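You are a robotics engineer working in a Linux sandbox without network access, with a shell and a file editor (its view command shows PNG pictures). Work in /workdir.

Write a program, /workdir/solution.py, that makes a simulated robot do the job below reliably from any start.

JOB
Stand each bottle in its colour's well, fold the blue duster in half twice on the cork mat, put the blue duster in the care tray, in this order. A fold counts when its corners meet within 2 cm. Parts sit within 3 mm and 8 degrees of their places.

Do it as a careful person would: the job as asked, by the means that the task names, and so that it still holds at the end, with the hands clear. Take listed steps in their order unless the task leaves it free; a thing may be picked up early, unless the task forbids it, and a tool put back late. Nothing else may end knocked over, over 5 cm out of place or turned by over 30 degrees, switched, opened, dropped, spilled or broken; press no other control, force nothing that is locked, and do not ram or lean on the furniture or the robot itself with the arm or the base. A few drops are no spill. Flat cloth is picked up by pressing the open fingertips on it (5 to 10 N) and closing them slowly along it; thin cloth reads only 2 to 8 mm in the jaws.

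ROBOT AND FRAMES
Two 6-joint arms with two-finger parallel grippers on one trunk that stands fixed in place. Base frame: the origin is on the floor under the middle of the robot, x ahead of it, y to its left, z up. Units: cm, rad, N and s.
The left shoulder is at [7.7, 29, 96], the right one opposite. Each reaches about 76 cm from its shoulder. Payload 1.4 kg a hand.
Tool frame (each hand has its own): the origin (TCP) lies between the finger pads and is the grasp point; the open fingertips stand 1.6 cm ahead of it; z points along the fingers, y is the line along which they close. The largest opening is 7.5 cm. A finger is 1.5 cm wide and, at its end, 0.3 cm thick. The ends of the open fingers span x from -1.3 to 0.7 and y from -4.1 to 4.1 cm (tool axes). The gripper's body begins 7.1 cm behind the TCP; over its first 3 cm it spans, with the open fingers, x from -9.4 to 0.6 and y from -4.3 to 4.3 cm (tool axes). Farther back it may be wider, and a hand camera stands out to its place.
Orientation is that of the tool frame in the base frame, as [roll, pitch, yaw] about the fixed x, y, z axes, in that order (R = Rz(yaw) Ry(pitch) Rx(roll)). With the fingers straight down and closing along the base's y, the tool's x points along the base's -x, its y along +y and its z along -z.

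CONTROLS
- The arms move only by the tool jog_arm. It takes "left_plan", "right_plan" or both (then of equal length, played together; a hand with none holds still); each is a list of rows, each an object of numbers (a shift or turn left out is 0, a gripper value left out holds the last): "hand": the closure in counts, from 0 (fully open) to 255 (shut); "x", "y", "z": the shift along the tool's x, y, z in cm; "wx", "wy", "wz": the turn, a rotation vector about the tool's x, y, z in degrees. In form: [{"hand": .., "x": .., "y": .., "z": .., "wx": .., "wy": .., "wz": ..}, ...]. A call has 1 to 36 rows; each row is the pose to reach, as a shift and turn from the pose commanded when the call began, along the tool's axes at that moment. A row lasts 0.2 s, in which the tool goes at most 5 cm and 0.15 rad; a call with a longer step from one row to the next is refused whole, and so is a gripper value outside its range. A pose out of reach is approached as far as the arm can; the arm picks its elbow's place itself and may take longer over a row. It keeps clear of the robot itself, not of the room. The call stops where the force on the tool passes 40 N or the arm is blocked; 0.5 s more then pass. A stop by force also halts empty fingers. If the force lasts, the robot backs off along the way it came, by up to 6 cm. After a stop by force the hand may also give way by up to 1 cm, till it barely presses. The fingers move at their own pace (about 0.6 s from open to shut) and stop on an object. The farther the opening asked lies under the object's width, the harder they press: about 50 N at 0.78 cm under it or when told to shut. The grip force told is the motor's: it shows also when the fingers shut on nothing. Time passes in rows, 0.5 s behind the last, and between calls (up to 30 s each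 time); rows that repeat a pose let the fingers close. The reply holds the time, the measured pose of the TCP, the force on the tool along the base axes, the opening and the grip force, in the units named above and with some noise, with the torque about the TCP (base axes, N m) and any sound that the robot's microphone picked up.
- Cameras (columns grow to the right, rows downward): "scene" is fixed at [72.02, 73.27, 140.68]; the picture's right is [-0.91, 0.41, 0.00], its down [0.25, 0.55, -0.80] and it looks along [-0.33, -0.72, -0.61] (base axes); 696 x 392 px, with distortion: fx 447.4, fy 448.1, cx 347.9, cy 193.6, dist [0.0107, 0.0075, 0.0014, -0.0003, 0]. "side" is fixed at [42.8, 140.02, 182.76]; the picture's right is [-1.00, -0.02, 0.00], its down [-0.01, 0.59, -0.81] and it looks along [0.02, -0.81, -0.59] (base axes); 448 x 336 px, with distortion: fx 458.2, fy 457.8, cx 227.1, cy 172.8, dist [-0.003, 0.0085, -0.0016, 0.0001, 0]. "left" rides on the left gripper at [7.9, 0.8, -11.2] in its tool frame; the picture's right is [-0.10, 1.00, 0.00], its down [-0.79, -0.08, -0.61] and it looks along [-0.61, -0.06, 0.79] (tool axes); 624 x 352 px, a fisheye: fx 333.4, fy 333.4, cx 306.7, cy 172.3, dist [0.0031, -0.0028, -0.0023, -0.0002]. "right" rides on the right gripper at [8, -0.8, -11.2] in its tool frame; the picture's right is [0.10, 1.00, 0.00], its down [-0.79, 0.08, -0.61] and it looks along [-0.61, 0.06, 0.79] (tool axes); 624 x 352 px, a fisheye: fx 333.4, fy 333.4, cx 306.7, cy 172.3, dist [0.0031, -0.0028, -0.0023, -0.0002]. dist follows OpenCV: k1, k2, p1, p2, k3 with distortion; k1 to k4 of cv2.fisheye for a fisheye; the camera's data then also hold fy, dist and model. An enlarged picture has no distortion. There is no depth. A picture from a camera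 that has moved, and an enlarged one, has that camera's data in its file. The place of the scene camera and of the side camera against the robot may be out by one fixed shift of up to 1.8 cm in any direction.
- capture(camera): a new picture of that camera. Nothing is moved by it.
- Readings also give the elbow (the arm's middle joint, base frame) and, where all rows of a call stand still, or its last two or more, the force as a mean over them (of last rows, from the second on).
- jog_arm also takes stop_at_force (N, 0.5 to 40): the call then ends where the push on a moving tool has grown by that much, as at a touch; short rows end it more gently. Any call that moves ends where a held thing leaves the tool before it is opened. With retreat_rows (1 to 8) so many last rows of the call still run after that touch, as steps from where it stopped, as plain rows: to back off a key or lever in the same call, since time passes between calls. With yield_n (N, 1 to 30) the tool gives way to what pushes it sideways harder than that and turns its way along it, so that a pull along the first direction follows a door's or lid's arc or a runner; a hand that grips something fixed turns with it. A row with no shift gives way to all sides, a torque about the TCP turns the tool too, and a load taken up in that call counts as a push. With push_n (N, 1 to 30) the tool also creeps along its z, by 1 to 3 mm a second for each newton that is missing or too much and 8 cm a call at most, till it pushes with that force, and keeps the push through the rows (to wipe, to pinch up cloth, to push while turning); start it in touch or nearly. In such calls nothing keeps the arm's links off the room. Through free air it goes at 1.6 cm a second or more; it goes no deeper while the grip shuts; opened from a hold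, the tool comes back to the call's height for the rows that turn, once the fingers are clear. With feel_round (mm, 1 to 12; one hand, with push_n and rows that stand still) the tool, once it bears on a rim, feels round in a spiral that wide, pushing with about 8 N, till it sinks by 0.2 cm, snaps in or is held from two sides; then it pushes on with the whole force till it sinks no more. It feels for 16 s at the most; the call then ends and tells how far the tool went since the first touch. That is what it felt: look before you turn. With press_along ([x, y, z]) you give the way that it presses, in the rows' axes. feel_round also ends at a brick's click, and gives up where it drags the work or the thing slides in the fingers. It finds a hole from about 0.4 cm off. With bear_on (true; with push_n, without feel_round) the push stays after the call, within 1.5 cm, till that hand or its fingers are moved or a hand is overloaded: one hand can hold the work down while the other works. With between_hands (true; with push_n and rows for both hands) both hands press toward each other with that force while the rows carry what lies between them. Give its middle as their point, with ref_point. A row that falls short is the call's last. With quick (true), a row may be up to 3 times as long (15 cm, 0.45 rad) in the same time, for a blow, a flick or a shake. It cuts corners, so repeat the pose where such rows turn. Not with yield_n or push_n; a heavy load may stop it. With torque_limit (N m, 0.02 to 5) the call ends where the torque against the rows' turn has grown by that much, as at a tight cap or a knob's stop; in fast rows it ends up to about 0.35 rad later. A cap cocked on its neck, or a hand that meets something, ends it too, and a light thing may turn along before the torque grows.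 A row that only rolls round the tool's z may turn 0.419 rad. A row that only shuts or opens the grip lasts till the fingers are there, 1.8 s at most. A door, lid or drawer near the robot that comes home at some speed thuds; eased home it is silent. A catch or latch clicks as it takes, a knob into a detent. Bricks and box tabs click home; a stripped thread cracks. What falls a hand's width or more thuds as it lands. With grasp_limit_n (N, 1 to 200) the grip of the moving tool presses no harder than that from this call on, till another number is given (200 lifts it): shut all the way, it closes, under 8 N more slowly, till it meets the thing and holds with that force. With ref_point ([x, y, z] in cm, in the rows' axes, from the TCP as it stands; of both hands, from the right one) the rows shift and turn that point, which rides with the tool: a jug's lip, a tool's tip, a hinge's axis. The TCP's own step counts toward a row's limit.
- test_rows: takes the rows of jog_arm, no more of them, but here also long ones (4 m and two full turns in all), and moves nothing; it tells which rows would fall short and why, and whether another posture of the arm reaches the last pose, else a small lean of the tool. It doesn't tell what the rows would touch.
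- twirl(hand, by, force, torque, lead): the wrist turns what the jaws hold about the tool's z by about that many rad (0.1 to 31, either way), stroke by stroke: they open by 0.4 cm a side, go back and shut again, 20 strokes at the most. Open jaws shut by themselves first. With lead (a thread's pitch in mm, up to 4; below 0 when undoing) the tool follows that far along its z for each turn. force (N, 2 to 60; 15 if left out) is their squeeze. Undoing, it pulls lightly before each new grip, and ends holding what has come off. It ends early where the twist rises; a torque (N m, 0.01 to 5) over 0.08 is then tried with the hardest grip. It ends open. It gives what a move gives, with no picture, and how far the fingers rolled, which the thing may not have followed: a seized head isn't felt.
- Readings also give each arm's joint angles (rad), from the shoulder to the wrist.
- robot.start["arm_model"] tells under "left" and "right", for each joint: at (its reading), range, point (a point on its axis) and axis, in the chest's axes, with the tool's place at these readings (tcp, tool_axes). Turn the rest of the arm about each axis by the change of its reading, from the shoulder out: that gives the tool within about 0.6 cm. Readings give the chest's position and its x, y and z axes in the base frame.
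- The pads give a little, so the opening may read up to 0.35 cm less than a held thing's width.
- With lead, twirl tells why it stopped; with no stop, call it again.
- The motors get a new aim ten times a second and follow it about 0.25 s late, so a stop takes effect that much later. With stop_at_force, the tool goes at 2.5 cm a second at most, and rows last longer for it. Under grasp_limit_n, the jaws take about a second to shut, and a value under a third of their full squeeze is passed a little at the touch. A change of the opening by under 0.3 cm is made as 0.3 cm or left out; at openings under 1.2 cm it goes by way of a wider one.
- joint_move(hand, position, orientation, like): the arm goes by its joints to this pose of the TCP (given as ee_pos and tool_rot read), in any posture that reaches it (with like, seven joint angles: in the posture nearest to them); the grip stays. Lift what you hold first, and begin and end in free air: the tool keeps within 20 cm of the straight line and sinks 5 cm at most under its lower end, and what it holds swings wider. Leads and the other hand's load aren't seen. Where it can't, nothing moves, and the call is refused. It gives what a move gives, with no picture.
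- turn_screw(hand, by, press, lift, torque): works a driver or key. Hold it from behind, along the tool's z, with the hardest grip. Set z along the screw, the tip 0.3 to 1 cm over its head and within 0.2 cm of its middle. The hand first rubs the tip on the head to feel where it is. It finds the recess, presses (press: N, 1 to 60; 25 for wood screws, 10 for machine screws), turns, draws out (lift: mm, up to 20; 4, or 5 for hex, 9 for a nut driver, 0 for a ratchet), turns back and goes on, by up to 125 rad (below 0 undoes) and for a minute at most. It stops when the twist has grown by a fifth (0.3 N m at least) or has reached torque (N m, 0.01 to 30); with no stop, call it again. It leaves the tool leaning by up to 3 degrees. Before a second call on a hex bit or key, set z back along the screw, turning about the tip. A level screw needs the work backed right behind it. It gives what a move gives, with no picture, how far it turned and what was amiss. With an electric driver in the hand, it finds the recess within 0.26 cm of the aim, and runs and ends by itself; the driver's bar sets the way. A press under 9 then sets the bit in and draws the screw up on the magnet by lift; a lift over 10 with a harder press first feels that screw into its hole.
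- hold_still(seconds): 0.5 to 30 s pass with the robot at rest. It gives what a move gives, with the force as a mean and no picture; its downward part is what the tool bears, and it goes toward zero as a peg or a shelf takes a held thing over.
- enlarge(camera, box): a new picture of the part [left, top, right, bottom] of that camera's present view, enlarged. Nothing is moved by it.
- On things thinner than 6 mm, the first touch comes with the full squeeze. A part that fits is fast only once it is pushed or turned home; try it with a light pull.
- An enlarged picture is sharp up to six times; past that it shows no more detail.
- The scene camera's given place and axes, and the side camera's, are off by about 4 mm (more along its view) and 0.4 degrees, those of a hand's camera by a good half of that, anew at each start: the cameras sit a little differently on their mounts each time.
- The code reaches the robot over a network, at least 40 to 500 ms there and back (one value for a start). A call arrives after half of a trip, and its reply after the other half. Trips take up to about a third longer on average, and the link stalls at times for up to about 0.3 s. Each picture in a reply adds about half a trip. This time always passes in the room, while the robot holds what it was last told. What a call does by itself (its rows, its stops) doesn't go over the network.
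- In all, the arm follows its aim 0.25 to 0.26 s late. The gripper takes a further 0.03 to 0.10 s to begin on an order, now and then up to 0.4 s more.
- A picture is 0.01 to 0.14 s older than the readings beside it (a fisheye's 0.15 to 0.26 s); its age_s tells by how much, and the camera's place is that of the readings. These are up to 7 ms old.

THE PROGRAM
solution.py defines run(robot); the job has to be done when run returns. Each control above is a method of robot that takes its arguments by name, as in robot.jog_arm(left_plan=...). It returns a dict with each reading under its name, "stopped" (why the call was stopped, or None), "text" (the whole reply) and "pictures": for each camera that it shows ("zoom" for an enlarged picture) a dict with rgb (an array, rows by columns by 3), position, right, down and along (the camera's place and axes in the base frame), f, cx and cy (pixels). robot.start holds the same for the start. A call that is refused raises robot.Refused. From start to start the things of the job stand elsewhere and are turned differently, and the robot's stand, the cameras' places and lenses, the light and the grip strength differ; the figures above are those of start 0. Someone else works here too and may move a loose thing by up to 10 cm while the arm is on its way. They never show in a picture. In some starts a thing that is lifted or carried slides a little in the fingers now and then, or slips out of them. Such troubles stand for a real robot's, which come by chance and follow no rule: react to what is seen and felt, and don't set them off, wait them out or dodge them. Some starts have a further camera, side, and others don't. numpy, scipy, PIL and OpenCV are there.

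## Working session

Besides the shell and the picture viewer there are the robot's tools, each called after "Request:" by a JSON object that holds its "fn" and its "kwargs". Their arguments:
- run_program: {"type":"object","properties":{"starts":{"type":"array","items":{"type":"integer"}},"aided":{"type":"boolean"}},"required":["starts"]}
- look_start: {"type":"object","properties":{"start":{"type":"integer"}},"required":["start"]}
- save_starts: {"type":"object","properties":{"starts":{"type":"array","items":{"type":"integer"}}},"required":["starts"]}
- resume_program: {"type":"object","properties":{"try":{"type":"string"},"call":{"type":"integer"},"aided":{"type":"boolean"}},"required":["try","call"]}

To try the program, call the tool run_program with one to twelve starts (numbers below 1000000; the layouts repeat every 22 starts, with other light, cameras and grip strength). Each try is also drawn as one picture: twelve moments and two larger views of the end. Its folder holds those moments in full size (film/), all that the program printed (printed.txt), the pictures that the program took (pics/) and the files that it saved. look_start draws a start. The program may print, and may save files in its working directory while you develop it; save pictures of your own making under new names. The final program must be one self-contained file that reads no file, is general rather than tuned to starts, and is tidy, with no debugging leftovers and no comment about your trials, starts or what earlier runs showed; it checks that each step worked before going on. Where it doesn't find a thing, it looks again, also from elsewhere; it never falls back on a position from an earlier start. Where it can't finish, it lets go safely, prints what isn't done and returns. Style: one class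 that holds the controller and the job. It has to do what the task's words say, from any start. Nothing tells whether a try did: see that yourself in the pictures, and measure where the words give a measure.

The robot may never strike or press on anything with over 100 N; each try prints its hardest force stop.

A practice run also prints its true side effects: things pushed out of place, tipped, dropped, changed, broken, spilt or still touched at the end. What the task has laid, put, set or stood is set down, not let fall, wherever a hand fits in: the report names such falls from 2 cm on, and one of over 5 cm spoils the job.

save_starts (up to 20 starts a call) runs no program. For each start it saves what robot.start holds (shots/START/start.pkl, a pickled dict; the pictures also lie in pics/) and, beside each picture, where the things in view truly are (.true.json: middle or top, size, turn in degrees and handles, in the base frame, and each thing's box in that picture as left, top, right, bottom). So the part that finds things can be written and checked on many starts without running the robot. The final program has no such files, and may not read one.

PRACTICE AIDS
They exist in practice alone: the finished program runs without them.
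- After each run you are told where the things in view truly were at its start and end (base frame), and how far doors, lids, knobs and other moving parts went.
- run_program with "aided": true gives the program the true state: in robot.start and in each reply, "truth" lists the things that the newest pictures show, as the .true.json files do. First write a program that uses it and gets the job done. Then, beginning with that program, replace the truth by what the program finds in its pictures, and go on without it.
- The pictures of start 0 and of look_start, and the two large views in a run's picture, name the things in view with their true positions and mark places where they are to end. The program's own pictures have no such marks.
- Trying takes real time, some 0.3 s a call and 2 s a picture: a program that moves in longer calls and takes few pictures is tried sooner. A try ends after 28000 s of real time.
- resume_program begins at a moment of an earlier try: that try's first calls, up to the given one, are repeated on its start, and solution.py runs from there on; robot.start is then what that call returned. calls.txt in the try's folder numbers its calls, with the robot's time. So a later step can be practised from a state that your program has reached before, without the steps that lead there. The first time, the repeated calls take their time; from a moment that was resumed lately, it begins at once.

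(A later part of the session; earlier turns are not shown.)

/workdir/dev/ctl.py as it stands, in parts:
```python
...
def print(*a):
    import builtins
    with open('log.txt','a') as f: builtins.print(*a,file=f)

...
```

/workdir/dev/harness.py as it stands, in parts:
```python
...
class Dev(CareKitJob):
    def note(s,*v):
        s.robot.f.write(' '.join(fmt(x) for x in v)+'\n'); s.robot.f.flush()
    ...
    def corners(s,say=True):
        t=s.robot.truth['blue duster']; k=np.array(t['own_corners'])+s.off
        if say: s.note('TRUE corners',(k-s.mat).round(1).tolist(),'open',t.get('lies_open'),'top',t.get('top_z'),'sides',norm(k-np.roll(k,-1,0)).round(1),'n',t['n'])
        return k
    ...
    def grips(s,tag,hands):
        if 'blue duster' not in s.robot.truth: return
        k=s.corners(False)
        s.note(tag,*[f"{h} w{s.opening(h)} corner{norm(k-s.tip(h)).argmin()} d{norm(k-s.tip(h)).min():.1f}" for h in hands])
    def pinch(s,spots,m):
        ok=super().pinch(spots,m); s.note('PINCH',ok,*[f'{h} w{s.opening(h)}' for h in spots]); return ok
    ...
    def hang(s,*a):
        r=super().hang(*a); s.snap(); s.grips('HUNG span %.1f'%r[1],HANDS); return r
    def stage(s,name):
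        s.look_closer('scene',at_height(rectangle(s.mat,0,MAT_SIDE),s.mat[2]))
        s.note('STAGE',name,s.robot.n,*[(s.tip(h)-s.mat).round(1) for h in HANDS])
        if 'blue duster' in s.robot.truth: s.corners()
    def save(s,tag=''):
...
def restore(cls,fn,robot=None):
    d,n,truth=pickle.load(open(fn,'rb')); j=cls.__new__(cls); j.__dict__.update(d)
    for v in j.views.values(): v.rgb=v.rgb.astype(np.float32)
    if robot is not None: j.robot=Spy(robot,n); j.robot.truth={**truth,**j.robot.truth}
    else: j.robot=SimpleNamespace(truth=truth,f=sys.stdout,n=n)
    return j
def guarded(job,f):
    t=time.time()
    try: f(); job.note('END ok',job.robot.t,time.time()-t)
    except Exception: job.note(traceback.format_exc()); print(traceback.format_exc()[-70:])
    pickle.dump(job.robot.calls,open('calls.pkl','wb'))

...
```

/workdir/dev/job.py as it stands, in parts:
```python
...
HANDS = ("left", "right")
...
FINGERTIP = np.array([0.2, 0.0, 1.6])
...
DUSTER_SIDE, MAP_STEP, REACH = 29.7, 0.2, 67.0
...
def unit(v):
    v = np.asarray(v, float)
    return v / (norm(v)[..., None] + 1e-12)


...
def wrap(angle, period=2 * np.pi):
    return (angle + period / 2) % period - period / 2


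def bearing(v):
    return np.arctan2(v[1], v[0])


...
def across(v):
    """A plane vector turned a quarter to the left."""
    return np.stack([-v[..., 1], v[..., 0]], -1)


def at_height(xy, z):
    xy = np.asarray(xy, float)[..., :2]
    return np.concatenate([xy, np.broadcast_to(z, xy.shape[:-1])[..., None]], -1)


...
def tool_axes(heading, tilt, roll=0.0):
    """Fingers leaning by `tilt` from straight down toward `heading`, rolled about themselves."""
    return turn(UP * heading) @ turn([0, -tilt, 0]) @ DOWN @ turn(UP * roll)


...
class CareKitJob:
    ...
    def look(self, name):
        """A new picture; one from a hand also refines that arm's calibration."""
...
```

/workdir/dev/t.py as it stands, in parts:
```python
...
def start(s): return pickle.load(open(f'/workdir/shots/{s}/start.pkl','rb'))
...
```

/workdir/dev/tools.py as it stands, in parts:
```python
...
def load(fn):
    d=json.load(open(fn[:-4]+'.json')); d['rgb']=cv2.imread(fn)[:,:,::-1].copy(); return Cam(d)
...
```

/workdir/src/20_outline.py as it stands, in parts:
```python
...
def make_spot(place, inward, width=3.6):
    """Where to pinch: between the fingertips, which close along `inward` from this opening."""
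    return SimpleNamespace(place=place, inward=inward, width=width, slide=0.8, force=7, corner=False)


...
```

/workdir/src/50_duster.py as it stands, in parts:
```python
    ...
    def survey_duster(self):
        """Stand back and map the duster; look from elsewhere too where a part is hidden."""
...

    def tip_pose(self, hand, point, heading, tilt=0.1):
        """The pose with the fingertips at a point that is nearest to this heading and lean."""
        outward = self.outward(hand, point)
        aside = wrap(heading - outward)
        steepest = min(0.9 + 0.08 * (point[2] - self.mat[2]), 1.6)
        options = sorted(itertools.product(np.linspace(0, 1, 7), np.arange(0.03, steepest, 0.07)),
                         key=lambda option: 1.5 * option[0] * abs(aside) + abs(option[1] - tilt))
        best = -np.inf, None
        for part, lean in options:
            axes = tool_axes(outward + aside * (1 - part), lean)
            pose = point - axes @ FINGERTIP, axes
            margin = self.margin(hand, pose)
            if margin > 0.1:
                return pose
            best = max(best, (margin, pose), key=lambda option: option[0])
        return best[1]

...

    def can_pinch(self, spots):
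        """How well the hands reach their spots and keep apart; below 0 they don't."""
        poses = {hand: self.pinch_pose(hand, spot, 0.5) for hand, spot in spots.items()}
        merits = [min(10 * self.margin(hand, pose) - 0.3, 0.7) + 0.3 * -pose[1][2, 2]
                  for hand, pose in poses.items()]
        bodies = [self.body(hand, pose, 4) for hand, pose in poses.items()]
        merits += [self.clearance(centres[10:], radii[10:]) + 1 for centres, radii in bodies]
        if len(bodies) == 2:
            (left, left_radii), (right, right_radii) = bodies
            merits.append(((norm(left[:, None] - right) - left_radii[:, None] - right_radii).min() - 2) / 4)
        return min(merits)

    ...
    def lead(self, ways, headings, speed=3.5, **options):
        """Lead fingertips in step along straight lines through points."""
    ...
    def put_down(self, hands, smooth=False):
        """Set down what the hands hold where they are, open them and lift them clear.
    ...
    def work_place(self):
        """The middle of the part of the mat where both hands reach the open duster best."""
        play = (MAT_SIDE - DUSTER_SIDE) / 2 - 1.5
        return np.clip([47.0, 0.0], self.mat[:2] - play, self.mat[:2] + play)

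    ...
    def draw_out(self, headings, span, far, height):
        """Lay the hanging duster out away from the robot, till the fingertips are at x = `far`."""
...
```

```bash
cd /workdir; cat dev/harness.py dev/build.sh dev/maps.py dev/callpics.py dev/sum.py dev/why.py; ls runs
```

```text
import sys,pickle,time,traceback,os; sys.path.insert(0,'/workdir/dev')
from job import *
np.set_printoptions(precision=2,suppress=True,linewidth=200)
def fmt(v):
    if isinstance(v,(float,np.floating)): return f'{v:.2f}'
    if isinstance(v,dict): return '{'+', '.join(f'{k}: {fmt(x)}' for k,x in v.items())+'}'
    if isinstance(v,(tuple,list)): return '('+', '.join(fmt(x) for x in v)+')'
    return str(v)
class Spy:
    def __init__(s,robot,n=0):
        s.r=robot; s.start=robot.start; s.Refused=robot.Refused; s.n=n; s.truth={}; s.f=open('log.txt','w'); s.t=0; s.see(robot.start); s.calls=[('start',{},{k:v for k,v in robot.start.items() if k!='pictures'})]
    def see(s,rep):
        for t in rep.get('truth') or []: s.truth[t['name']]=dict(s.truth.get(t['name'],{}),**t,n=s.n)
    def __getattr__(s,name):
        def call(**k):
            s.n+=1
            rep=getattr(s.r,name)(**k); s.see(rep); s.t=rep.get('t',s.t)
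            s.calls.append((name,k,{a:b for a,b in rep.items() if a!='pictures'}))
            if name in('capture','enlarge'): s.f.write(f"  #{s.n} {name} {k['camera']}\n")
            else:
                hs=[h for h in HANDS if h+'_plan' in k or k.get('hand')==h] or HANDS
                o={a:b for a,b in k.items() if not a.endswith('_plan') and a!='press_along'}
                s.f.write(f"  #{s.n} t{rep.get('t')} {name} n={len(k.get(hs[0]+'_plan',[]))} {o or ''} "+' | '.join(f"{h[0]} {rep[h+'_ee_pos']} F{rep[h+'_contact_force']} w{rep[h+'_gripper_width']}" for h in hs)+(f" STOP {rep['stopped']}" if rep.get('stopped') else '')+''.join(' SND '+l for l in rep['text'].split('\n') if 'sound' in l.lower() or 'hear' in l.lower())+'\n')
            s.f.flush(); return rep
        return call
class Dev(CareKitJob):
    def note(s,*v):
        s.robot.f.write(' '.join(fmt(x) for x in v)+'\n'); s.robot.f.flush()
    def T(s,name,key='centre'):
        return np.array(s.robot.truth[name][key],float)+s.off
    def get_bearings(s):
        super().get_bearings()
        s.off=s.mat-np.array(s.robot.truth['cork mat']['top']) if 'cork mat' in s.robot.truth else np.zeros(3)
    def corners(s,say=True):
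        t=s.robot.truth['blue duster']; k=np.array(t['own_corners'])+s.off
        if say: s.note('TRUE corners',(k-s.mat).round(1).tolist(),'open',t.get('lies_open'),'top',t.get('top_z'),'sides',norm(k-np.roll(k,-1,0)).round(1),'n',t['n'])
        return k
    def look_at_duster(s,*a,**k):
        m=super().look_at_duster(*a,**k)
        if m is not None and 'blue duster' in s.robot.truth:
            s.note('MAP',s.robot.n,'area',m.area,'hidden',m.hidden); s.dump_map(m,s.corners())
        elif m is not None: s.note('MAP',s.robot.n,'area',m.area,'hidden',m.hidden); s.dump_map(m,None)
        return m
    def dump_map(s,m,k):
        tops=[np.nan_to_num(sample(v.rgb,project(v,at_height(plane_grid(s.mat,34,.1),s.mat[2]+.1)))).clip(0,255).astype(np.uint8) for v in m.views]
        s.last_map=f'map{s.robot.n:03d}.pkl'
        pickle.dump(dict(mask=np.packbits(m.mask),unseen=np.packbits(m.mask),shape=m.mask.shape,mat=s.mat,corners=k,cams=[(v.name,v.position) for v in m.views],tops=[cv2.imencode('.jpg',t,[1,95])[1] for t in tops],truth=s.robot.truth.get('blue duster')),open(f'map{s.robot.n:03d}.pkl','wb'))
    def planned(s,m,spots):
        d=pickle.load(open(s.last_map,'rb')); d['spots']={h:vars(p).copy() for h,p in spots.items()}; pickle.dump(d,open(s.last_map,'wb'))
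    def grips(s,tag,hands):
        if 'blue duster' not in s.robot.truth: return
        k=s.corners(False)
        s.note(tag,*[f"{h} w{s.opening(h)} corner{norm(k-s.tip(h)).argmin()} d{norm(k-s.tip(h)).min():.1f}" for h in hands])
    def pinch(s,spots,m):
        ok=super().pinch(spots,m); s.note('PINCH',ok,*[f'{h} w{s.opening(h)}' for h in spots]); return ok
    def snap(s,name='scene',hands=HANDS,drop=36):
        p=np.array([s.tip(h) for h in hands]); s.look_closer(name,np.r_[p+[0,5,5],p+[0,-5,5],p+[0,5,-drop],p+[0,-5,-drop]])
    def hang(s,*a):
        r=super().hang(*a); s.snap(); s.grips('HUNG span %.1f'%r[1],HANDS); return r
    def stage(s,name):
        s.look_closer('scene',at_height(rectangle(s.mat,0,MAT_SIDE),s.mat[2]))
        s.note('STAGE',name,s.robot.n,*[(s.tip(h)-s.mat).round(1) for h in HANDS])
        if 'blue duster' in s.robot.truth: s.corners()
    def save(s,tag=''):
        d={k:v for k,v in s.__dict__.items() if k!='robot'}
        d=pickle.loads(pickle.dumps(d))
        for v in list(d['views'].values()): v.rgb=v.rgb.astype(np.float16)
        for l in d['edges_seen'].values():
            for v,e in l:
                if not any(v is w for w in d['views'].values()): v.rgb=None
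        d['state']={k:v for k,v in d['state'].items() if k!='pictures'}
        pickle.dump((d,s.robot.n,s.robot.truth),open(f'ck{s.robot.n}{tag}.pkl','wb')); s.note('CHECKPOINT',s.robot.n,tag)
def restore(cls,fn,robot=None):
    d,n,truth=pickle.load(open(fn,'rb')); j=cls.__new__(cls); j.__dict__.update(d)
    for v in j.views.values(): v.rgb=v.rgb.astype(np.float32)
    if robot is not None: j.robot=Spy(robot,n); j.robot.truth={**truth,**j.robot.truth}
    else: j.robot=SimpleNamespace(truth=truth,f=sys.stdout,n=n)
    return j
def guarded(job,f):
    t=time.time()
    try: f(); job.note('END ok',job.robot.t,time.time()-t)
    except Exception: job.note(traceback.format_exc()); print(traceback.format_exc()[-70:])
    pickle.dump(job.robot.calls,open('calls.pkl','wb'))

def resume(cls,robot,table):
    st=int(os.getcwd().split('start')[-1].split('_')[0]); return restore(cls,'/workdir/runs/'+table[st],robot)

def start_no(): return int(os.getcwd().split('start')[-1].split('_')[0])
cd /workdir; cat src/*.py > dev/job.py
from t import *
def load_map(f):
    d=pickle.load(open(f,'rb')); n=d['shape'][0]*d['shape'][1]
    for k in('mask','unseen'): d[k]=np.unpackbits(d[k])[:n].reshape(d['shape']).astype(bool)
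    d['tops']=[cv2.imdecode(t,1) for t in d['tops']]; d['grid']=plane_grid(d['mat'],34,.2); d['file']=f; return d
def px(d,p): return tuple(int(round(a)) for a in (np.asarray(p)[:2]-d['mat'][:2]+34)*10)
def show(im,crop=90): return np.ascontiguousarray(im[crop:-crop,crop:-crop].transpose(1,0,2)[::-1,::-1])
def draw(d,k=0,outline=True,extra=None,crop=90):
    im=np.clip(d['tops'][k]*1.35,0,255).astype(np.uint8)
    if outline:
        for c in cv2.findContours(d['mask'].astype(np.uint8),cv2.RETR_EXTERNAL,cv2.CHAIN_APPROX_NONE)[0]: cv2.polylines(im,[c*2],True,(255,255,255),1)
    if d['corners'] is not None:
        for p,col in zip(d['corners'],((255,0,0),(0,255,0),(255,255,0),(255,0,255))): cv2.circle(im,px(d,p),4,col,-1)
    for h,p in d.get('spots',{}).items():
        cv2.line(im,px(d,p['place']-p['inward']*p['width']/2),px(d,p['place']+p['inward']*p['width']/2),(0,0,0) if h=='left' else (255,128,0),3)
    if extra: extra(d,im)
    return label(show(im,crop),d['file'].split('/')[-2].split('_')[1].replace('start','s')+' '+d['file'][-7:-4]+' '+str((d['truth'] or {}).get('lies_open','')))
if __name__=='__main__':
    fs=sorted(sum([glob.glob(f'/workdir/runs/{p}*/map*.pkl') for p in sys.argv[1].split(',')],[])); cols=int(sys.argv[2]); ks=[int(k) for k in (sys.argv[3] if len(sys.argv)>3 else '0').split(',')]
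    sheet([draw(d,k,outline=len(sys.argv)<5) for d in map(load_map,fs) for k in ks],cols=cols,w=min(500,1600//cols))
from t import *
import re
def call_pics(run):
    d=glob.glob(f'/workdir/runs/{run}')[0]
    calls=pickle.load(open(d+'/calls.pkl','rb'))
    fs=[f for f in sorted(glob.glob(d+'/pics/*.png'),key=lambda f:int(os.path.basename(f).split('_')[0])) if not os.path.basename(f).startswith('000')]
    ns=[i for i,c in enumerate(calls) if c[0] in('capture','enlarge')]
    log=open(d+'/log.txt').read(); first=int(re.search(r'#(\d+)',log).group(1))-1
    return {n+first:f for n,f in zip(ns,fs[len(fs)-len(ns):])},log
def before(run,tag):
    m,log=call_pics(run); out=[]; last=None
    for l in log.split('\n'):
        k=re.match(r'\s+#(\d+) (capture|enlarge)',l)
        if k: last=int(k.group(1))
        elif l.startswith(tag) and last in m: out.append((last,m[last],l))
    return out
def fit(im,w,h):
    s=min(w/im.shape[1],h/im.shape[0]); im=cv2.resize(im,None,fx=s,fy=s,interpolation=cv2.INTER_AREA); o=np.zeros((h,w,3),np.uint8); o[:im.shape[0],:im.shape[1]]=im; return o
if __name__=='__main__':
    cols=int(sys.argv[3]); w=1600//cols; h=int(w*float(sys.argv[4]) if len(sys.argv)>4 else w)
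    sheet([label(fit(np.clip(pic(f)['rgb']*1.3,0,255).astype(np.uint8),w,h),f"s{r.split('start')[1]} {n}") for r in sys.argv[1].split(',') for n,f,l in before(r,sys.argv[2])],cols=cols,w=w)
import sys,glob,re
for d in sorted(sum([glob.glob(f'/workdir/runs/{p}') for p in sys.argv[1].split(',')],[])):
    print('==',d.split('/')[-1]); line=''
    for l in open(d+'/log.txt'):
        l=l.strip()
        if l.startswith('MAP'): print(line); line='M'+l.split()[1]+' a'+l.split()[3].split('.')[0]
        elif l.startswith('lifted'): line+=' w'+','.join(l.split()[1:])
        elif l.startswith('HUNG'): line+=' '+re.sub(r'(left|right|orner|HUNG |w0\.\d+ )','',l)
        elif l.startswith('PINCH False'): line+=' FAIL'
        elif 'STOP' in l and line: line+=' stop('+l.split()[0]+' '+l.split('): ')[-1][:14]+')'
    print(line)
import pickle,sys,glob
c=pickle.load(open(glob.glob(f'/workdir/runs/{sys.argv[1]}/calls.pkl')[0],'rb'))
a,b=(int(sys.argv[2]),int(sys.argv[3])) if len(sys.argv)>2 else (0,9999)
for i,(n,k,r) in enumerate(c):
    if a<=i<=b:
        for l in r.get('text','').split('\n'):
            if 'out of reach' in l or 'thud' in l: print(i,l[:5],l[l.find('(row'):][:150])
003_start0
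004_start0
004_start22
005_start0
005_start2
005_start3
005_start6
006_start2
006_start3
006_start6
007_start3
008_start0
008_start2
009_start0
009_start2
010_start0
010_start2
011_start0
011_start11
011_start2
011_start5
012_start2
013_start5
014_start2
015_start2
016_start1
016_start10
016_start15
016_start19
016_start3
016_start4
016_start7
016_start8
017_start0
018_start1
018_start12
018_start13
018_start14
018_start15
018_start20
018_start21
018_start3
018_start4
018_start9
```

View /workdir/start0/pics/000_scene.png

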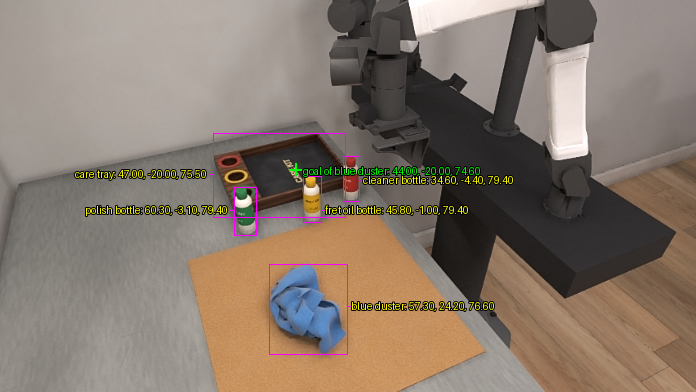

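```bash
cd /workdir; cat dev/t.py; python dev/maps.py 018_start4,018_start3 5 0; ls runs/018_start4; cat shots/0/pics/000_scene.true.json | python -m json.tool | head -150
```

```text
import sys,pickle,json,time,glob,os; sys.path.insert(0,'/workdir/dev')
from job import *
np.set_printoptions(precision=2,suppress=True,linewidth=200)
def start(s): return pickle.load(open(f'/workdir/shots/{s}/start.pkl','rb'))
def truth(s):
    T={}
    for c in('scene','side','right','left'):
        for t in json.load(open(f'/workdir/shots/{s}/pics/000_{c}.true.json'))['things']: T.setdefault(t['name'],{}).update(t)
    return T
def pic(fn):
    d=json.load(open(fn[:-4]+'.json')); d['rgb']=cv2.imread(fn)[:,:,::-1].copy(); return d
def sheet(ims,out='/tmp/s.png',cols=3,w=560):
    ims=[cv2.resize(np.nan_to_num(i).astype(np.uint8),(w,int(w*ims[0].shape[0]/ims[0].shape[1])),interpolation=cv2.INTER_AREA) for i in ims]
    while len(ims)%cols: ims.append(ims[0]*0)
    cv2.imwrite(out,np.vstack([np.hstack(ims[i:i+cols]) for i in range(0,len(ims),cols)])[:,:,::-1])
def label(im,t): im=np.nan_to_num(im).astype(np.uint8).copy(); cv2.putText(im,t,(4,18),0,.6,(255,255,0),2); return im
calls.pkl
calls.txt
ck153.pkl
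ck183.pkl
ck203.pkl
ck223.pkl
ck73.pkl
film
film.png
log.txt
map077.pkl
map093.pkl
map109.pkl
map131.pkl
map153.pkl
map172.pkl
map183.pkl
map203.pkl
map223.pkl
map243.pkl
pics
printed.txt
solution.py
{
    "time_s": 0.0,
    "things": [
        {
            "name": "polish bottle",
            "centre": [
                60.3,
                -3.1,
                79.4
            ],
            "size": [
                3.5,
                3.5,
                10.8
            ],
            "yaw": 21.0,
            "tilt": 0,
            "foot_top_z": [
                74.0,
                84.8
            ],
            "box": [
                234,
                187,
                256,
                235
            ]
        },
        {
            "name": "fret oil bottle",
            "centre": [
                45.8,
                -1.0,
                79.4
            ],
            "size": [
                3.5,
                3.5,
                10.8
            ],
            "yaw": -101.0,
            "tilt": 0,
            "foot_top_z": [
                74.0,
                84.8
            ],
            "box": [
                303,
                176,
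                321,
                222
            ]
        },
        {
            "name": "cleaner bottle",
            "centre": [
                34.6,
                -4.4,
                79.4
            ],
            "size": [
                3.5,
                3.5,
                10.8
            ],
            "yaw": -170.0,
            "tilt": 0,
            "foot_top_z": [
                74.0,
                84.8
            ],
            "box": [
                343,
                156,
                359,
                201
            ]
        },
        {
            "name": "blue duster",
            "centre": [
                57.3,
                24.2,
                76.6
            ],
            "corners": [
                [
                    51.8,
                    30.9,
                    74.4
                ],
                [
                    55.2,
                    12.4,
                    74.4
                ],
                [
                    59.8,
                    15.6,
                    74.4
                ],
                [
                    56.9,
                    33.0,
                    74.7
                ]
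            ],
            "top_z": 80.7,
            "own_corners": [
                [
                    60.4,
                    27.3,
                    74.4
                ],
                [
                    51.8,
                    30.9,
                    74.4
                ],
                [
                    59.2,
                    29.1,
                    75.8
                ],
                [
                    55.2,
                    12.4,
                    74.4
                ]
            ],
            "lies_open": 0.18,
            "box": [
                269,
                264,
                347,
                354
            ]
        },
        {
            "name": "cork mat",
            "top": [
                53.0,
                22.5,
                74.3
            ],
            "size": [
                41.6,
                41.6
            ],
            "yaw": -90.0
```

View /tmp/s.png

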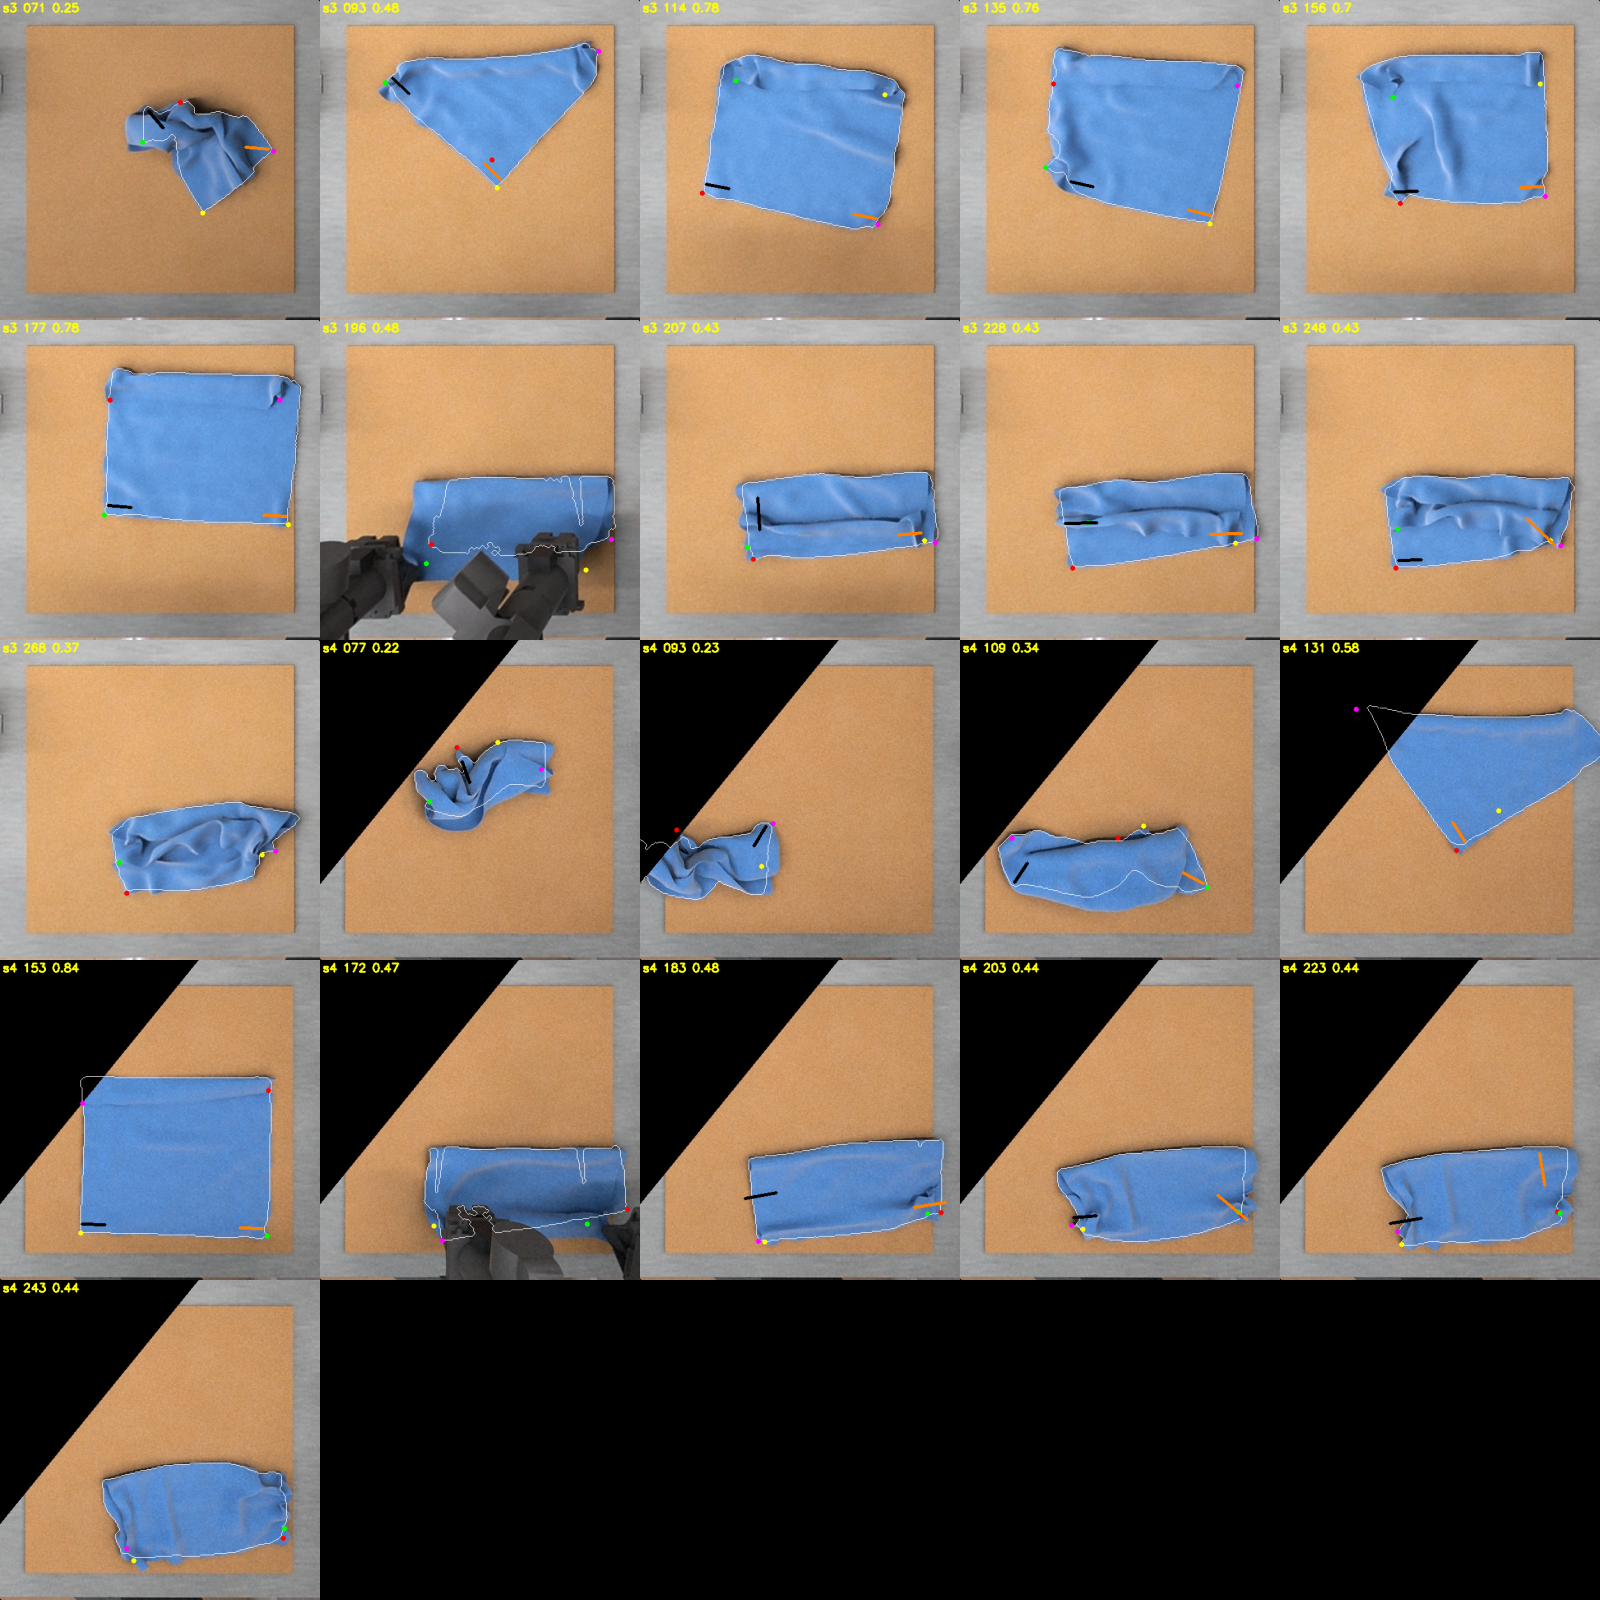

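```bash
cd /workdir; python - <<'E'
import sys; sys.path.insert(0,'dev')
from t import *
s=start(0); print(np.array(s['arm_model']['left']['range']))
import pickle
for r in ('018_start13','018_start20'):
    c=pickle.load(open(f'runs/{r}/calls.pkl','rb'))
    n=0
    for i,(nm,k,rep) in enumerate(c):
        t=rep.get('text','')
        if 'other arm' in t:
            n+=1
            if n<3: print(r,i,t[:900]); print()
E
tail -n 75 runs/018_start4/log.txt | head -5; sed -n '/CHECKPOINT 153/,/CHECKPOINT 183/p' runs/018_start4/log.txt | cut -c1-260
```

```text
[[-2.58  3.02]
 [-1.54  2.06]
 [ 0.    0.  ]
 [ 0.03  3.05]
 [-1.54  1.54]
 [ 0.03  3.11]
 [-2.06  2.06]]
018_start13 92 t: 110.5
left_ee_pos: [50.35, 14.24, 76.67]
left_tool_rot: [3.084, 0.124, 2.565]
left_contact_force: [0.5, 1.0, 5.6]
left_ft_torque: [0.05, -0.05, 0.03]
left_gripper_width: 0.72
left_grasp_force: 21.7
left_joint angles: [0.372, 1.019, 0.0, 1.147, 0.843, 1.602, -0.202]
left_elbow: [28.79, 21.1, 109.79]
left hand out of reach, approached as far as the arm can: row 1 (row 1: the arm would meet the other arm; short by 0.5 cm and 0.0 rad)
right_ee_pos: [52.01, -1.18, 76.88]
right_tool_rot: [3.103, 0.257, -2.934]
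right_contact_force: [-2.0, -1.6, 1.3]
right_ft_torque: [0.0, 0.04, -0.03]
right_gripper_width: 0.35
right_grasp_force: 11.6
right_joint angles: [0.548, 1.264, 0.0, 0.656, 0.965, 1.62, 0.328]
right_elbow: [29.2, -15.79, 103.99]
left joints allow a turn about the tool's z of: [0.0, -2.269]
right joints allow a turn about the tool's z of: [1.745, 0.0]
chest position: [-0.01, 0.01, 96.0]

018_start13 135 t: 197.8
left_ee_pos: [42.2, 1.37, 79.53]
left_tool_rot: [3.129, 0.096, 1.232]
left_contact_force: [-0.2, 0.8, -0.3]
left_ft_torque: [0.0, -0.05, 0.04]
left_gripper_width: 0.17
left_grasp_force: 55.8
left_joint angles: [0.728, 0.908, 0.0, 1.243, 0.946, 1.487, -1.18]
left_elbow: [22.99, 14.79, 112.3]
right_ee_pos: [59.92, -1.79, 79.36]
right_tool_rot: [-3.07, 0.769, -1.92]
right_contact_force: [2.6, 0.4, -0.2]
right_ft_torque: [-0.04, 0.02, 0.03]
right_gripper_width: 0.25
right_grasp_force: 56.0
right_joint angles: [0.393, 1.108, 0.0, 1.002, 0.401, 1.089, -0.641]
right_elbow: [29.71, -20.22, 107.8]
right hand out of reach, approached as far as the arm can: row 2 (row 2: the arm would meet the other arm; short by 0.3 cm and 0.087 rad)
left joints allow a turn about the tool's z of: [0.873, 0.0]
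right joints allow a turn about the tool's z of: [2.793, 0.0]
chest position: [-0.0, 0.01, 96.0]

018_start20 82 t: 125.8
left_ee_pos: [46.07, 11.63, 80.69]
left_tool_rot: [3.112, 0.028, -2.581]
left_contact_force: [-0.1, 0.7, -0.2]
left_ft_torque: [-0.01, -0.03, -0.02]
left_gripper_width: 0.23
left_grasp_force: 19.2
left_joint angles: [0.365, 0.902, 0.0, 1.213, 1.033, 1.611, 0.927]
left_elbow: [27.2, 21.89, 112.4]
right_ee_pos: [51.98, -0.35, 76.33]
right_tool_rot: [-3.128, 0.274, -2.684]
right_contact_force: [1.8, 0.8, 0.4]
right_ft_torque: [-0.03, 0.0, -0.03]
right_gripper_width: 0.23
right_grasp_force: 52.7
right_joint angles: [0.578, 1.293, 0.0, 0.62, 0.958, 1.618, 0.115]
right_elbow: [28.9, -15.0, 103.21]
right hand out of reach, approached as far as the arm can: row 3 (row 3: the arm would meet the other arm; short by 1.5 cm and 0.0 rad)
left joints allow a turn about the tool's z of: [0.0, -1.047]
right joints allow a turn about the tool's z of: [1.92, 0.0]
chest position: [-0.01, 0.0, 96.0

018_start20 83 t: 127.6
left_ee_pos: [45.56, 12.48, 85.61]
left_tool_rot: [-3.128, 0.026, -3.082]
left_contact_force: [-0.6, 0.5, -0.6]
left_ft_torque: [-0.03, -0.01, 0.02]
left_gripper_width: 0.23
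left_grasp_force: 20.3
left_joint angles: [0.374, 0.838, 0.0, 1.131, 1.145, 1.569, 0.433]
left_elbow: [26.11, 22.11, 113.71]
right_ee_pos: [50.74, -0.19, 81.29]
right_tool_rot: [-3.131, 0.337, -3.087]
right_contact_force: [2.3, 1.9, -0.2]
right_ft_torque: [-0.02, 0.0, 0.09]
right_gripper_width: 0.23
right_grasp_force: 53.3
right_joint angles: [0.604, 1.098, 0.0, 0.81, 0.948, 1.752, 0.524]
right_elbow: [27.0, -15.5, 107.98]
right hand out of reach, approached as far as the arm can: row 4 (row 4: the arm would meet the other arm; short by 1.4 cm and 0.105 rad)
left joints allow a turn about the tool's z of: [0.0, -1.571]
right joints allow a turn about the tool's z of: [1.396, 0.0]
the left forearm leant on so

  #198 t364.0 jog_arm n=1  l [46.39, 27.53, 76.2] F[0.7, -2.5, 3.9] w4.49 | r [44.57, 3.56, 76.45] F[-0.4, 0.7, 4.6] w4.51
  #199 t365.7 jog_arm n=4  l [45.74, 28.35, 81.98] F[0.4, 0.5, -0.7] w4.51 | r [44.46, 2.72, 81.8] F[-1.4, -0.2, -1.2] w4.49
  #200 t368.8 jog_arm n=11  l [29.68, 21.45, 103.75] F[0.4, -0.1, 0.7] w7.49 | r [29.13, -27.3, 97.14] F[0.0, 0.7, 0.2] w7.49
  #201 enlarge scene
  #202 enlarge side
CHECKPOINT 153 
  #154 t279.4 jog_arm n=12  l [41.77, 32.8, 83.46] F[1.5, 0.6, 0.0] w3.6 | r [40.75, 8.7, 83.72] F[-2.3, -1.6, -0.4] w3.58
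  #155 capture left
seen left [0.  0.2] 0.99 0.98
  #156 capture right
seen right [ 0.  -0.2] 0.97 0.97
  #157 t284.4 jog_arm n=3  l [41.69, 33.06, 78.26] F[0.1, -0.4, 0.1] w3.6 | r [40.55, 8.42, 78.31] F[1.8, 2.6, -0.3] w3.58
  #158 t285.5 jog_arm n=1  l [41.44, 33.12, 76.89] F[0.5, -0.3, 0.0] w3.6 | r [40.79, 8.3, 77.32] F[0.8, 1.7, 0.6] w3.58
tip off left [-0.19  0.06  0.77]
  #159 t288.6 jog_arm n=11 {'push_n': 7, 'grasp_limit_n': 200} l [41.78, 32.48, 76.05] F[-1.4, 1.8, 7.6] w0.19
tip off right [-0.01 -0.1   1.  ]
  #160 t291.7 jog_arm n=11 {'push_n': 7, 'grasp_limit_n': 200} r [41.04, 9.89, 76.5] F[-2.5, -2.0, 6.3] w0.22
  #161 t292.7 jog_arm n=1  l [41.78, 32.48, 76.04] F[-0.4, 1.6, 8.1] w0.19 | r [41.05, 9.89, 76.51] F[-1.7, -2.4, 6.2] w0.22
  #162 t294.2 jog_arm n=3  l [41.51, 32.14, 78.95] F[0.3, -0.3, -0.4] w0.19 | r [40.81, 9.74, 78.49] F[0.8, -0.3, -1.1] w0.22
lifted 0.19 0.22
PINCH True left w0.19 right w0.22
  #163 t298.3 jog_arm n=16  l [24.49, 29.05, 109.2] F[-0.3, 0.1, 0.7] w0.19 | r [23.41, 6.89, 108.34] F[0.7, -1.6, -1.6] w0.22
  #164 t300.8 jog_arm n=4 {'stop_at_force': 6} l [24.45, 30.64, 109.18] F[-0.7, -0.5, -0.5] w0.19 | r [23.35, 6.35, 108.67] F[0.1, 0.3, -0.6] w0.22 STOP stopped in row 2 (right hand): the force on the tool changed by as much as was asked; the commanded pose no
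  #165 enlarge scene
HUNG span 24.1 left w0.19 corner2 d1.3 right w0.22 corner1 d1.7
  #166 t306.0 jog_arm n=18  l [64.32, 29.81, 79.85] F[1.0, -0.9, 0.0] w0.19 | r [63.51, 5.96, 79.67] F[-2.4, -1.5, 1.0] w0.22
  #167 enlarge scene
STAGE drawn 167 [6.9 7.6 3.4] [  6.9 -16.7   3.7]
TRUE corners ((-14.00, -23.10, 0.00), (5.80, -16.70, 2.60), (5.70, 7.40, 3.10), (-18.90, 5.90, 0.10)) open 0.84 top 79.80 sides [21.  24.1 24.8 29.4] n 167
  #168 t310.8 jog_arm n=16  l [42.64, 29.66, 79.73] F[0.8, -0.3, 0.6] w0.19 | r [42.92, 6.24, 80.01] F[2.1, 2.5, 0.1] w0.22
  #169 enlarge scene
  #170 enlarge side
  #171 capture left
  #172 capture right
MAP 172 area 362.72 hidden 1.60
TRUE corners ((-14.00, -23.10, 0.00), (-16.30, -16.80, 3.40), (-16.60, 7.20, 3.60), (-18.90, 5.90, 0.10)) open 0.47 top 79.10 sides [ 7.5 24.   4.4 29.4] n 172
under left [-18.8   5.6] None
under right [-14.  -22.8] [-14.2  -23.13]
  #173 t317.0 jog_arm n=4  l [40.98, 25.28, 78.63] F[0.8, -0.3, -0.4] w0.19 | r [44.03, 2.58, 78.11] F[2.5, 1.4, 0.3] w0.22
  #174 t318.1 jog_arm n=1  l [41.18, 25.2, 77.54] F[-1.0, -0.3, 1.2] w0.19 | r [44.8, 2.86, 77.92] F[2.1, 0.7, 0.9] w0.22
  #175 enlarge scene
STAGE placed 175 [-16.9   3.    1.2] [-13.1 -19.9   1.7]
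TRUE corners ((-14.00, -23.10, 0.10), (-14.60, -20.30, 1.60), (-18.00, 2.80, 1.50), (-19.00, 5.80, 0.10)) open 0.46 top 77.40 sides [ 3.2 23.3  3.5 29.3] n 175
  #176 t322.1 jog_arm n=13 {'push_n': 3, 'grasp_limit_n': 200} l [41.55, 25.9, 76.3] F[0.8, -2.6, 4.1] w4.51
  #177 t325.6 jog_arm n=13 {'push_n': 3, 'grasp_limit_n': 200} r [45.11, 2.09, 76.41] F[0.1, 0.2, 4.6] w4.49
  #178 t326.6 jog_arm n=1  l [41.55, 25.91, 76.3] F[0.6, -2.4, 4.7] w4.51 | r [45.11, 2.09, 76.41] F[-0.3, 2.0, 2.9] w4.49
  #179 t328.1 jog_arm n=3  l [40.79, 26.7, 82.25] F[-0.4, 0.4, -1.4] w4.54 | r [44.89, 1.05, 81.76] F[3.4, 2.2, 0.2] w4.46
  #180 t331.0 jog_arm n=10  l [33.9, 23.8, 103.49] F[-0.8, -0.4, -2.3] w7.49 | r [29.07, -27.12, 97.03] F[0.0, 1.3, 0.9] w7.46
  #181 enlarge scene
  #182 enlarge side
  #183 capture left
MAP 183 area 403.80 hidden 0.16
TRUE corners ((-14.50, -22.10, 0.10), (-14.70, -20.00, 0.30), (-19.10, 5.50, 0.10), (-19.00, 6.50, 0.10)) open 0.48 top 76.30 sides [ 2.1 25.9  1.  29. ] n 183
CHECKPOINT 183 
```

```bash
cd /workdir; python - <<'E'
import re
p='src/50_duster.py'; s=open(p).read()
a=s.index('    def tip_pose(self'); b=s.index('    def can_pinch(self')
s=s[:a]+'''    def tip_pose(self, hand, point, heading, toward=None):
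        """The steepest pose within reach that has the fingertips at a point and about this
        heading. It leans `toward` a bearing, or else away from the shoulder."""
        outward = self.outward(hand, point)
        aside = wrap(heading - outward)
        steepest = min(0.9 + 0.08 * (point[2] - self.mat[2]), 1.6)
        options = sorted(itertools.product(np.linspace(0, 1, 7), np.arange(0.0, steepest, 0.07)),
                         key=lambda option: 1.5 * option[0] * abs(aside) + option[1])
        best = -np.inf, None
        for part, lean in options:
            facing = outward + aside * (1 - part)
            way = outward if toward is None else facing + toward - heading
            axes = tool_axes(way, lean, way - facing)
            pose = point - axes @ FINGERTIP, axes
            margin = self.margin(hand, pose)
            if margin > 0.1:
                return pose
            best = max(best, (margin, pose), key=lambda option: option[0])
        return best[1]

    def pinch_pose(self, hand, spot, height):
        outward = self.outward(hand, spot.place)
        toward = outward + wrap(bearing(spot.inward) + np.pi / 2 - outward, np.pi)
        heading = toward if spot.heading is None else spot.heading
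        return self.tip_pose(hand, at_height(spot.place, self.mat[2] + height), heading, toward)

'''+s[b:]
open(p,'w').write(s)
p='src/20_outline.py'; s=open(p).read()
s=s.replace("force=7, corner=False)","force=7, corner=False, heading=None)")
open(p,'w').write(s)
p='dev/harness.py'; s=open(p).read()
s=s.replace("+''.join(' SND '+l","+''.join(' SHORT '+l[:5]+l[l.find('(row'):][:110] for l in rep['text'].split('\\n') if 'out of reach' in l)+''.join(' LEANT '+l[:150] for l in rep['text'].split('\\n') if 'leant' in l)+''.join(' SND '+l")
s+='''
def pop():
    q=open('/workdir/queue.txt').read().strip().split('\\n'); open('/workdir/queue.txt','w').write('\\n'.join(q[1:])+'\\n'); return eval(q[0])
'''
open(p,'w').write(s)
E
sh dev/build.sh
python - <<'E'
import sys; sys.path.insert(0,'/workdir/dev')
from t import *
print(tool_axes(0.3,0,0.5).round(3)); print(tool_axes(-0.2,0,0).round(3))
import pickle
for r in glob.glob('/workdir/runs/01[68]*'):
    c=pickle.load(open(f'{r}/calls.pkl','rb'))
    for i,(nm,k,rep) in enumerate(c):
        for l in rep.get('text','').split('\n'):
            if 'leant' in l: print(r[-11:],i,l)
E
cat > solution.py <<'E'
import sys; sys.path.insert(0,'/workdir/dev')
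from harness import *
def run(robot):
    v=pop(); j=restore(Dev,'/workdir/runs/'+v['ck'],robot); j.note('VARIANT',v)
    def f():
        k=j.corners(False); order=np.argsort(k[:,0]); near=order[:2][np.argsort(-k[order[:2],1])]; far=order[2:][np.argsort(-k[order[2:],1])]
        along=unit(k[near[0],:2]-k[near[1],:2]); e=-across(along); spots={}; anchor={}
        for h,side,i,hd in (('left',1,near[0],v['hd'][0]),('right',-1,near[1],v['hd'][1])):
            n=-side*along; u=unit(v['u'][0]*e+v['u'][1]*n); inner=k[i,:2]+v['a'][0]*e+v['a'][1]*n
            sp=make_spot(inner-u*v['w']/2,u,v['w']); sp.slide=v.get('slide',1); sp.force=v.get('f',7); sp.heading=bearing(e)+np.radians(hd); spots[h]=sp
        j.shift_seen=lambda *a:np.zeros(2); j.holds_duster=lambda h:True
        j.pinch(spots,None); j.grips('GRIP',HANDS)
        for h in HANDS: j.look(h)
        headings,span=j.hang(); place=j.work_place(); x0=place[0]-DUSTER_SIDE/2; span-=0.7
        j.draw_out(headings,span,x0+DUSTER_SIDE-3.5,3); j.stage('drawn')
        ends={h:np.array([x0+v['a'][0],place[1]+s*span/2,j.mat[2]]) for h,s in zip(HANDS,(1,-1))}
        j.lead({h:[p+[21,0,8],p+[14,0,10.5],p+[7,0,8],p+[3,0,4]] for h,p in ends.items()},headings,speed=2.5)
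        j.stage('hover'); k=j.corners(False)
        along=unit(k[far[0],:2]-k[far[1],:2]); e=-across(along); mid=k[far,:2].mean(0)
        headings={h:bearing(e)+np.radians(a) for h,a in zip(HANDS,v['hd'])}
        for z in (2.2,0.9):
            j.lead({h:[at_height(mid+s*along*(span+0.5)/2+v['a'][0]*e,j.mat[2]+z)] for h,s in zip(HANDS,(1,-1))},headings,speed=1.5)
        j.stage('placed')
        j.put_down(HANDS,v.get('smooth',False)); j.survey_duster(); j.save()
    guarded(j,f)
E
cat > queue.txt <<'E'
dict(ck='018_start4/ck153.pkl',u=(1,0),a=(2.6,1.0),w=3.6,hd=(90,90))
dict(ck='018_start4/ck153.pkl',u=(1,1),a=(2.3,2.3),w=4.2,hd=(45,-45))
dict(ck='018_start4/ck153.pkl',u=(0,1),a=(1.0,2.2),w=3.2,hd=(0,0))
E
```

```text
[[-0.98  0.2   0.  ]
 [ 0.2   0.98  0.  ]
 [ 0.    0.   -1.  ]]
[[-0.98  0.2   0.  ]
 [ 0.2   0.98  0.  ]
 [ 0.    0.   -1.  ]]
018_start20 83 the left forearm leant on something, up to 5 N
018_start20 130 the left wrist leant on something, up to 4 N
```

Request:
{"fn": "resume_program", "kwargs": {"try": "018_start4", "call": 153, "aided": true}}

```text
start 4: the program ran to its end; ended at 343 s after 34 calls; force stops 0; side effects: none; picture: runs/019_start4/film.png
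truly, at the start (base frame, cm): polish bottle middle [37.4, -1.9, 79.4], turned 148.0 degrees; fret oil bottle middle [57.1, -3.9, 79.4], turned -33.0 degrees; cleaner bottle middle [44.4, -4.2, 79.4], turned -89.0 degrees; blue duster middle [61.3, 23.6, 76.3], its own corners [[66.2, 26.1, 74.7], [57.7, 30.4, 74.4], [67.0, 19.7, 77.0], [62.8, 12.9, 74.4]], 22% lying open; cork mat top [58.0, 22.5, 74.3], turned -90.0 degrees; care tray top [49.0, -20.0, 74.6], turned -90.0 degrees; care tray middle [52.0, -20.0, 75.5], turned -90.0 degrees; red plug middle [47.0, 54.2, 74.6], turned 90.0 degrees; yellow plug middle [42.2, 55.2, 74.6], turned 90.0 degrees
truly, at the end (base frame, cm): polish bottle middle [63.6, -12.6, 80.0], turned 122.0 degrees; fret oil bottle middle [63.6, -20.0, 80.0], turned -14.0 degrees; cleaner bottle middle [63.6, -27.4, 80.0], turned -120.0 degrees; blue duster middle [42.8, -7.0, 76.0], its own corners [[39.0, -15.9, 74.7], [49.2, -22.9, 74.9], [39.7, -7.9, 77.8], [30.3, 0.7, 71.7]], 33% lying open; cork mat top [58.0, 22.5, 74.3], turned -90.0 degrees; care tray top [49.0, -20.0, 74.6], turned -90.0 degrees; care tray middle [52.0, -20.0, 75.5], turned -90.0 degrees
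ibuteError: Can't get local object 'run.<locals>.f.<locals>.<lambda>'
```

Request:
{"fn": "resume_program", "kwargs": {"try": "018_start4", "call": 153, "aided": true}}

```text
start 4: the program ran to its end; ended at 322 s after 25 calls; force stops 0; side effects: none; picture: runs/020_start4/film.png
truly, at the start (base frame, cm): polish bottle middle [37.4, -1.9, 79.4], turned 148.0 degrees; fret oil bottle middle [57.1, -3.9, 79.4], turned -33.0 degrees; cleaner bottle middle [44.4, -4.2, 79.4], turned -89.0 degrees; blue duster middle [61.3, 23.6, 76.3], its own corners [[66.2, 26.1, 74.7], [57.7, 30.4, 74.4], [67.0, 19.7, 77.0], [62.8, 12.9, 74.4]], 22% lying open; cork mat top [58.0, 22.5, 74.3], turned -90.0 degrees; care tray top [49.0, -20.0, 74.6], turned -90.0 degrees; care tray middle [52.0, -20.0, 75.5], turned -90.0 degrees; red plug middle [47.0, 54.2, 74.6], turned 90.0 degrees; yellow plug middle [42.2, 55.2, 74.6], turned 90.0 degrees
truly, at the end (base frame, cm): polish bottle middle [63.6, -12.6, 80.0], turned 122.0 degrees; fret oil bottle middle [63.6, -20.0, 80.0], turned -14.0 degrees; cleaner bottle middle [63.6, -27.4, 80.0], turned -120.0 degrees; blue duster middle [47.2, 15.4, 74.6], its own corners [[42.4, 0.2, 74.4], [42.4, 1.3, 74.6], [38.9, 28.8, 75.7], [38.3, 29.1, 74.4]], 51% lying open; cork mat top [58.0, 22.5, 74.3], turned -90.0 degrees; care tray top [49.0, -20.0, 74.6], turned -90.0 degrees; care tray middle [52.0, -20.0, 75.5], turned -90.0 degrees; red plug middle [47.0, 54.2, 74.6], turned 90.0 degrees; yellow plug middle [42.2, 55.2, 74.6], turned 90.0 degrees
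ibuteError: Can't get local object 'run.<locals>.f.<locals>.<lambda>'
```

Request:
{"fn": "resume_program", "kwargs": {"try": "018_start4", "call": 153, "aided": true}}

```text
start 4: the program ran to its end; ended at 327 s after 25 calls; force stops 0; side effects: none; picture: runs/021_start4/film.png
truly, at the start (base frame, cm): polish bottle middle [37.4, -1.9, 79.4], turned 148.0 degrees; fret oil bottle middle [57.1, -3.9, 79.4], turned -33.0 degrees; cleaner bottle middle [44.4, -4.2, 79.4], turned -89.0 degrees; blue duster middle [61.3, 23.6, 76.3], its own corners [[66.2, 26.1, 74.7], [57.7, 30.4, 74.4], [67.0, 19.7, 77.0], [62.8, 12.9, 74.4]], 22% lying open; cork mat top [58.0, 22.5, 74.3], turned -90.0 degrees; care tray top [49.0, -20.0, 74.6], turned -90.0 degrees; care tray middle [52.0, -20.0, 75.5], turned -90.0 degrees; red plug middle [47.0, 54.2, 74.6], turned 90.0 degrees; yellow plug middle [42.2, 55.2, 74.6], turned 90.0 degrees
truly, at the end (base frame, cm): polish bottle middle [63.6, -12.6, 80.0], turned 122.0 degrees; fret oil bottle middle [63.6, -20.0, 80.0], turned -14.0 degrees; cleaner bottle middle [63.6, -27.4, 80.0], turned -120.0 degrees; blue duster middle [49.1, 39.1, 75.3], its own corners [[39.5, 35.0, 74.5], [41.3, 42.0, 75.4], [57.9, 52.5, 74.6], [44.5, 40.1, 74.9]], 32% lying open; cork mat top [58.0, 22.5, 74.3], turned -90.0 degrees; care tray top [49.0, -20.0, 74.6], turned -90.0 degrees; care tray middle [52.0, -20.0, 75.5], turned -90.0 degrees; red plug middle [47.0, 54.2, 74.6], turned 90.0 degrees; yellow plug middle [42.2, 55.2, 74.6], turned 90.0 degrees
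ibuteError: Can't get local object 'run.<locals>.f.<locals>.<lambda>'
```

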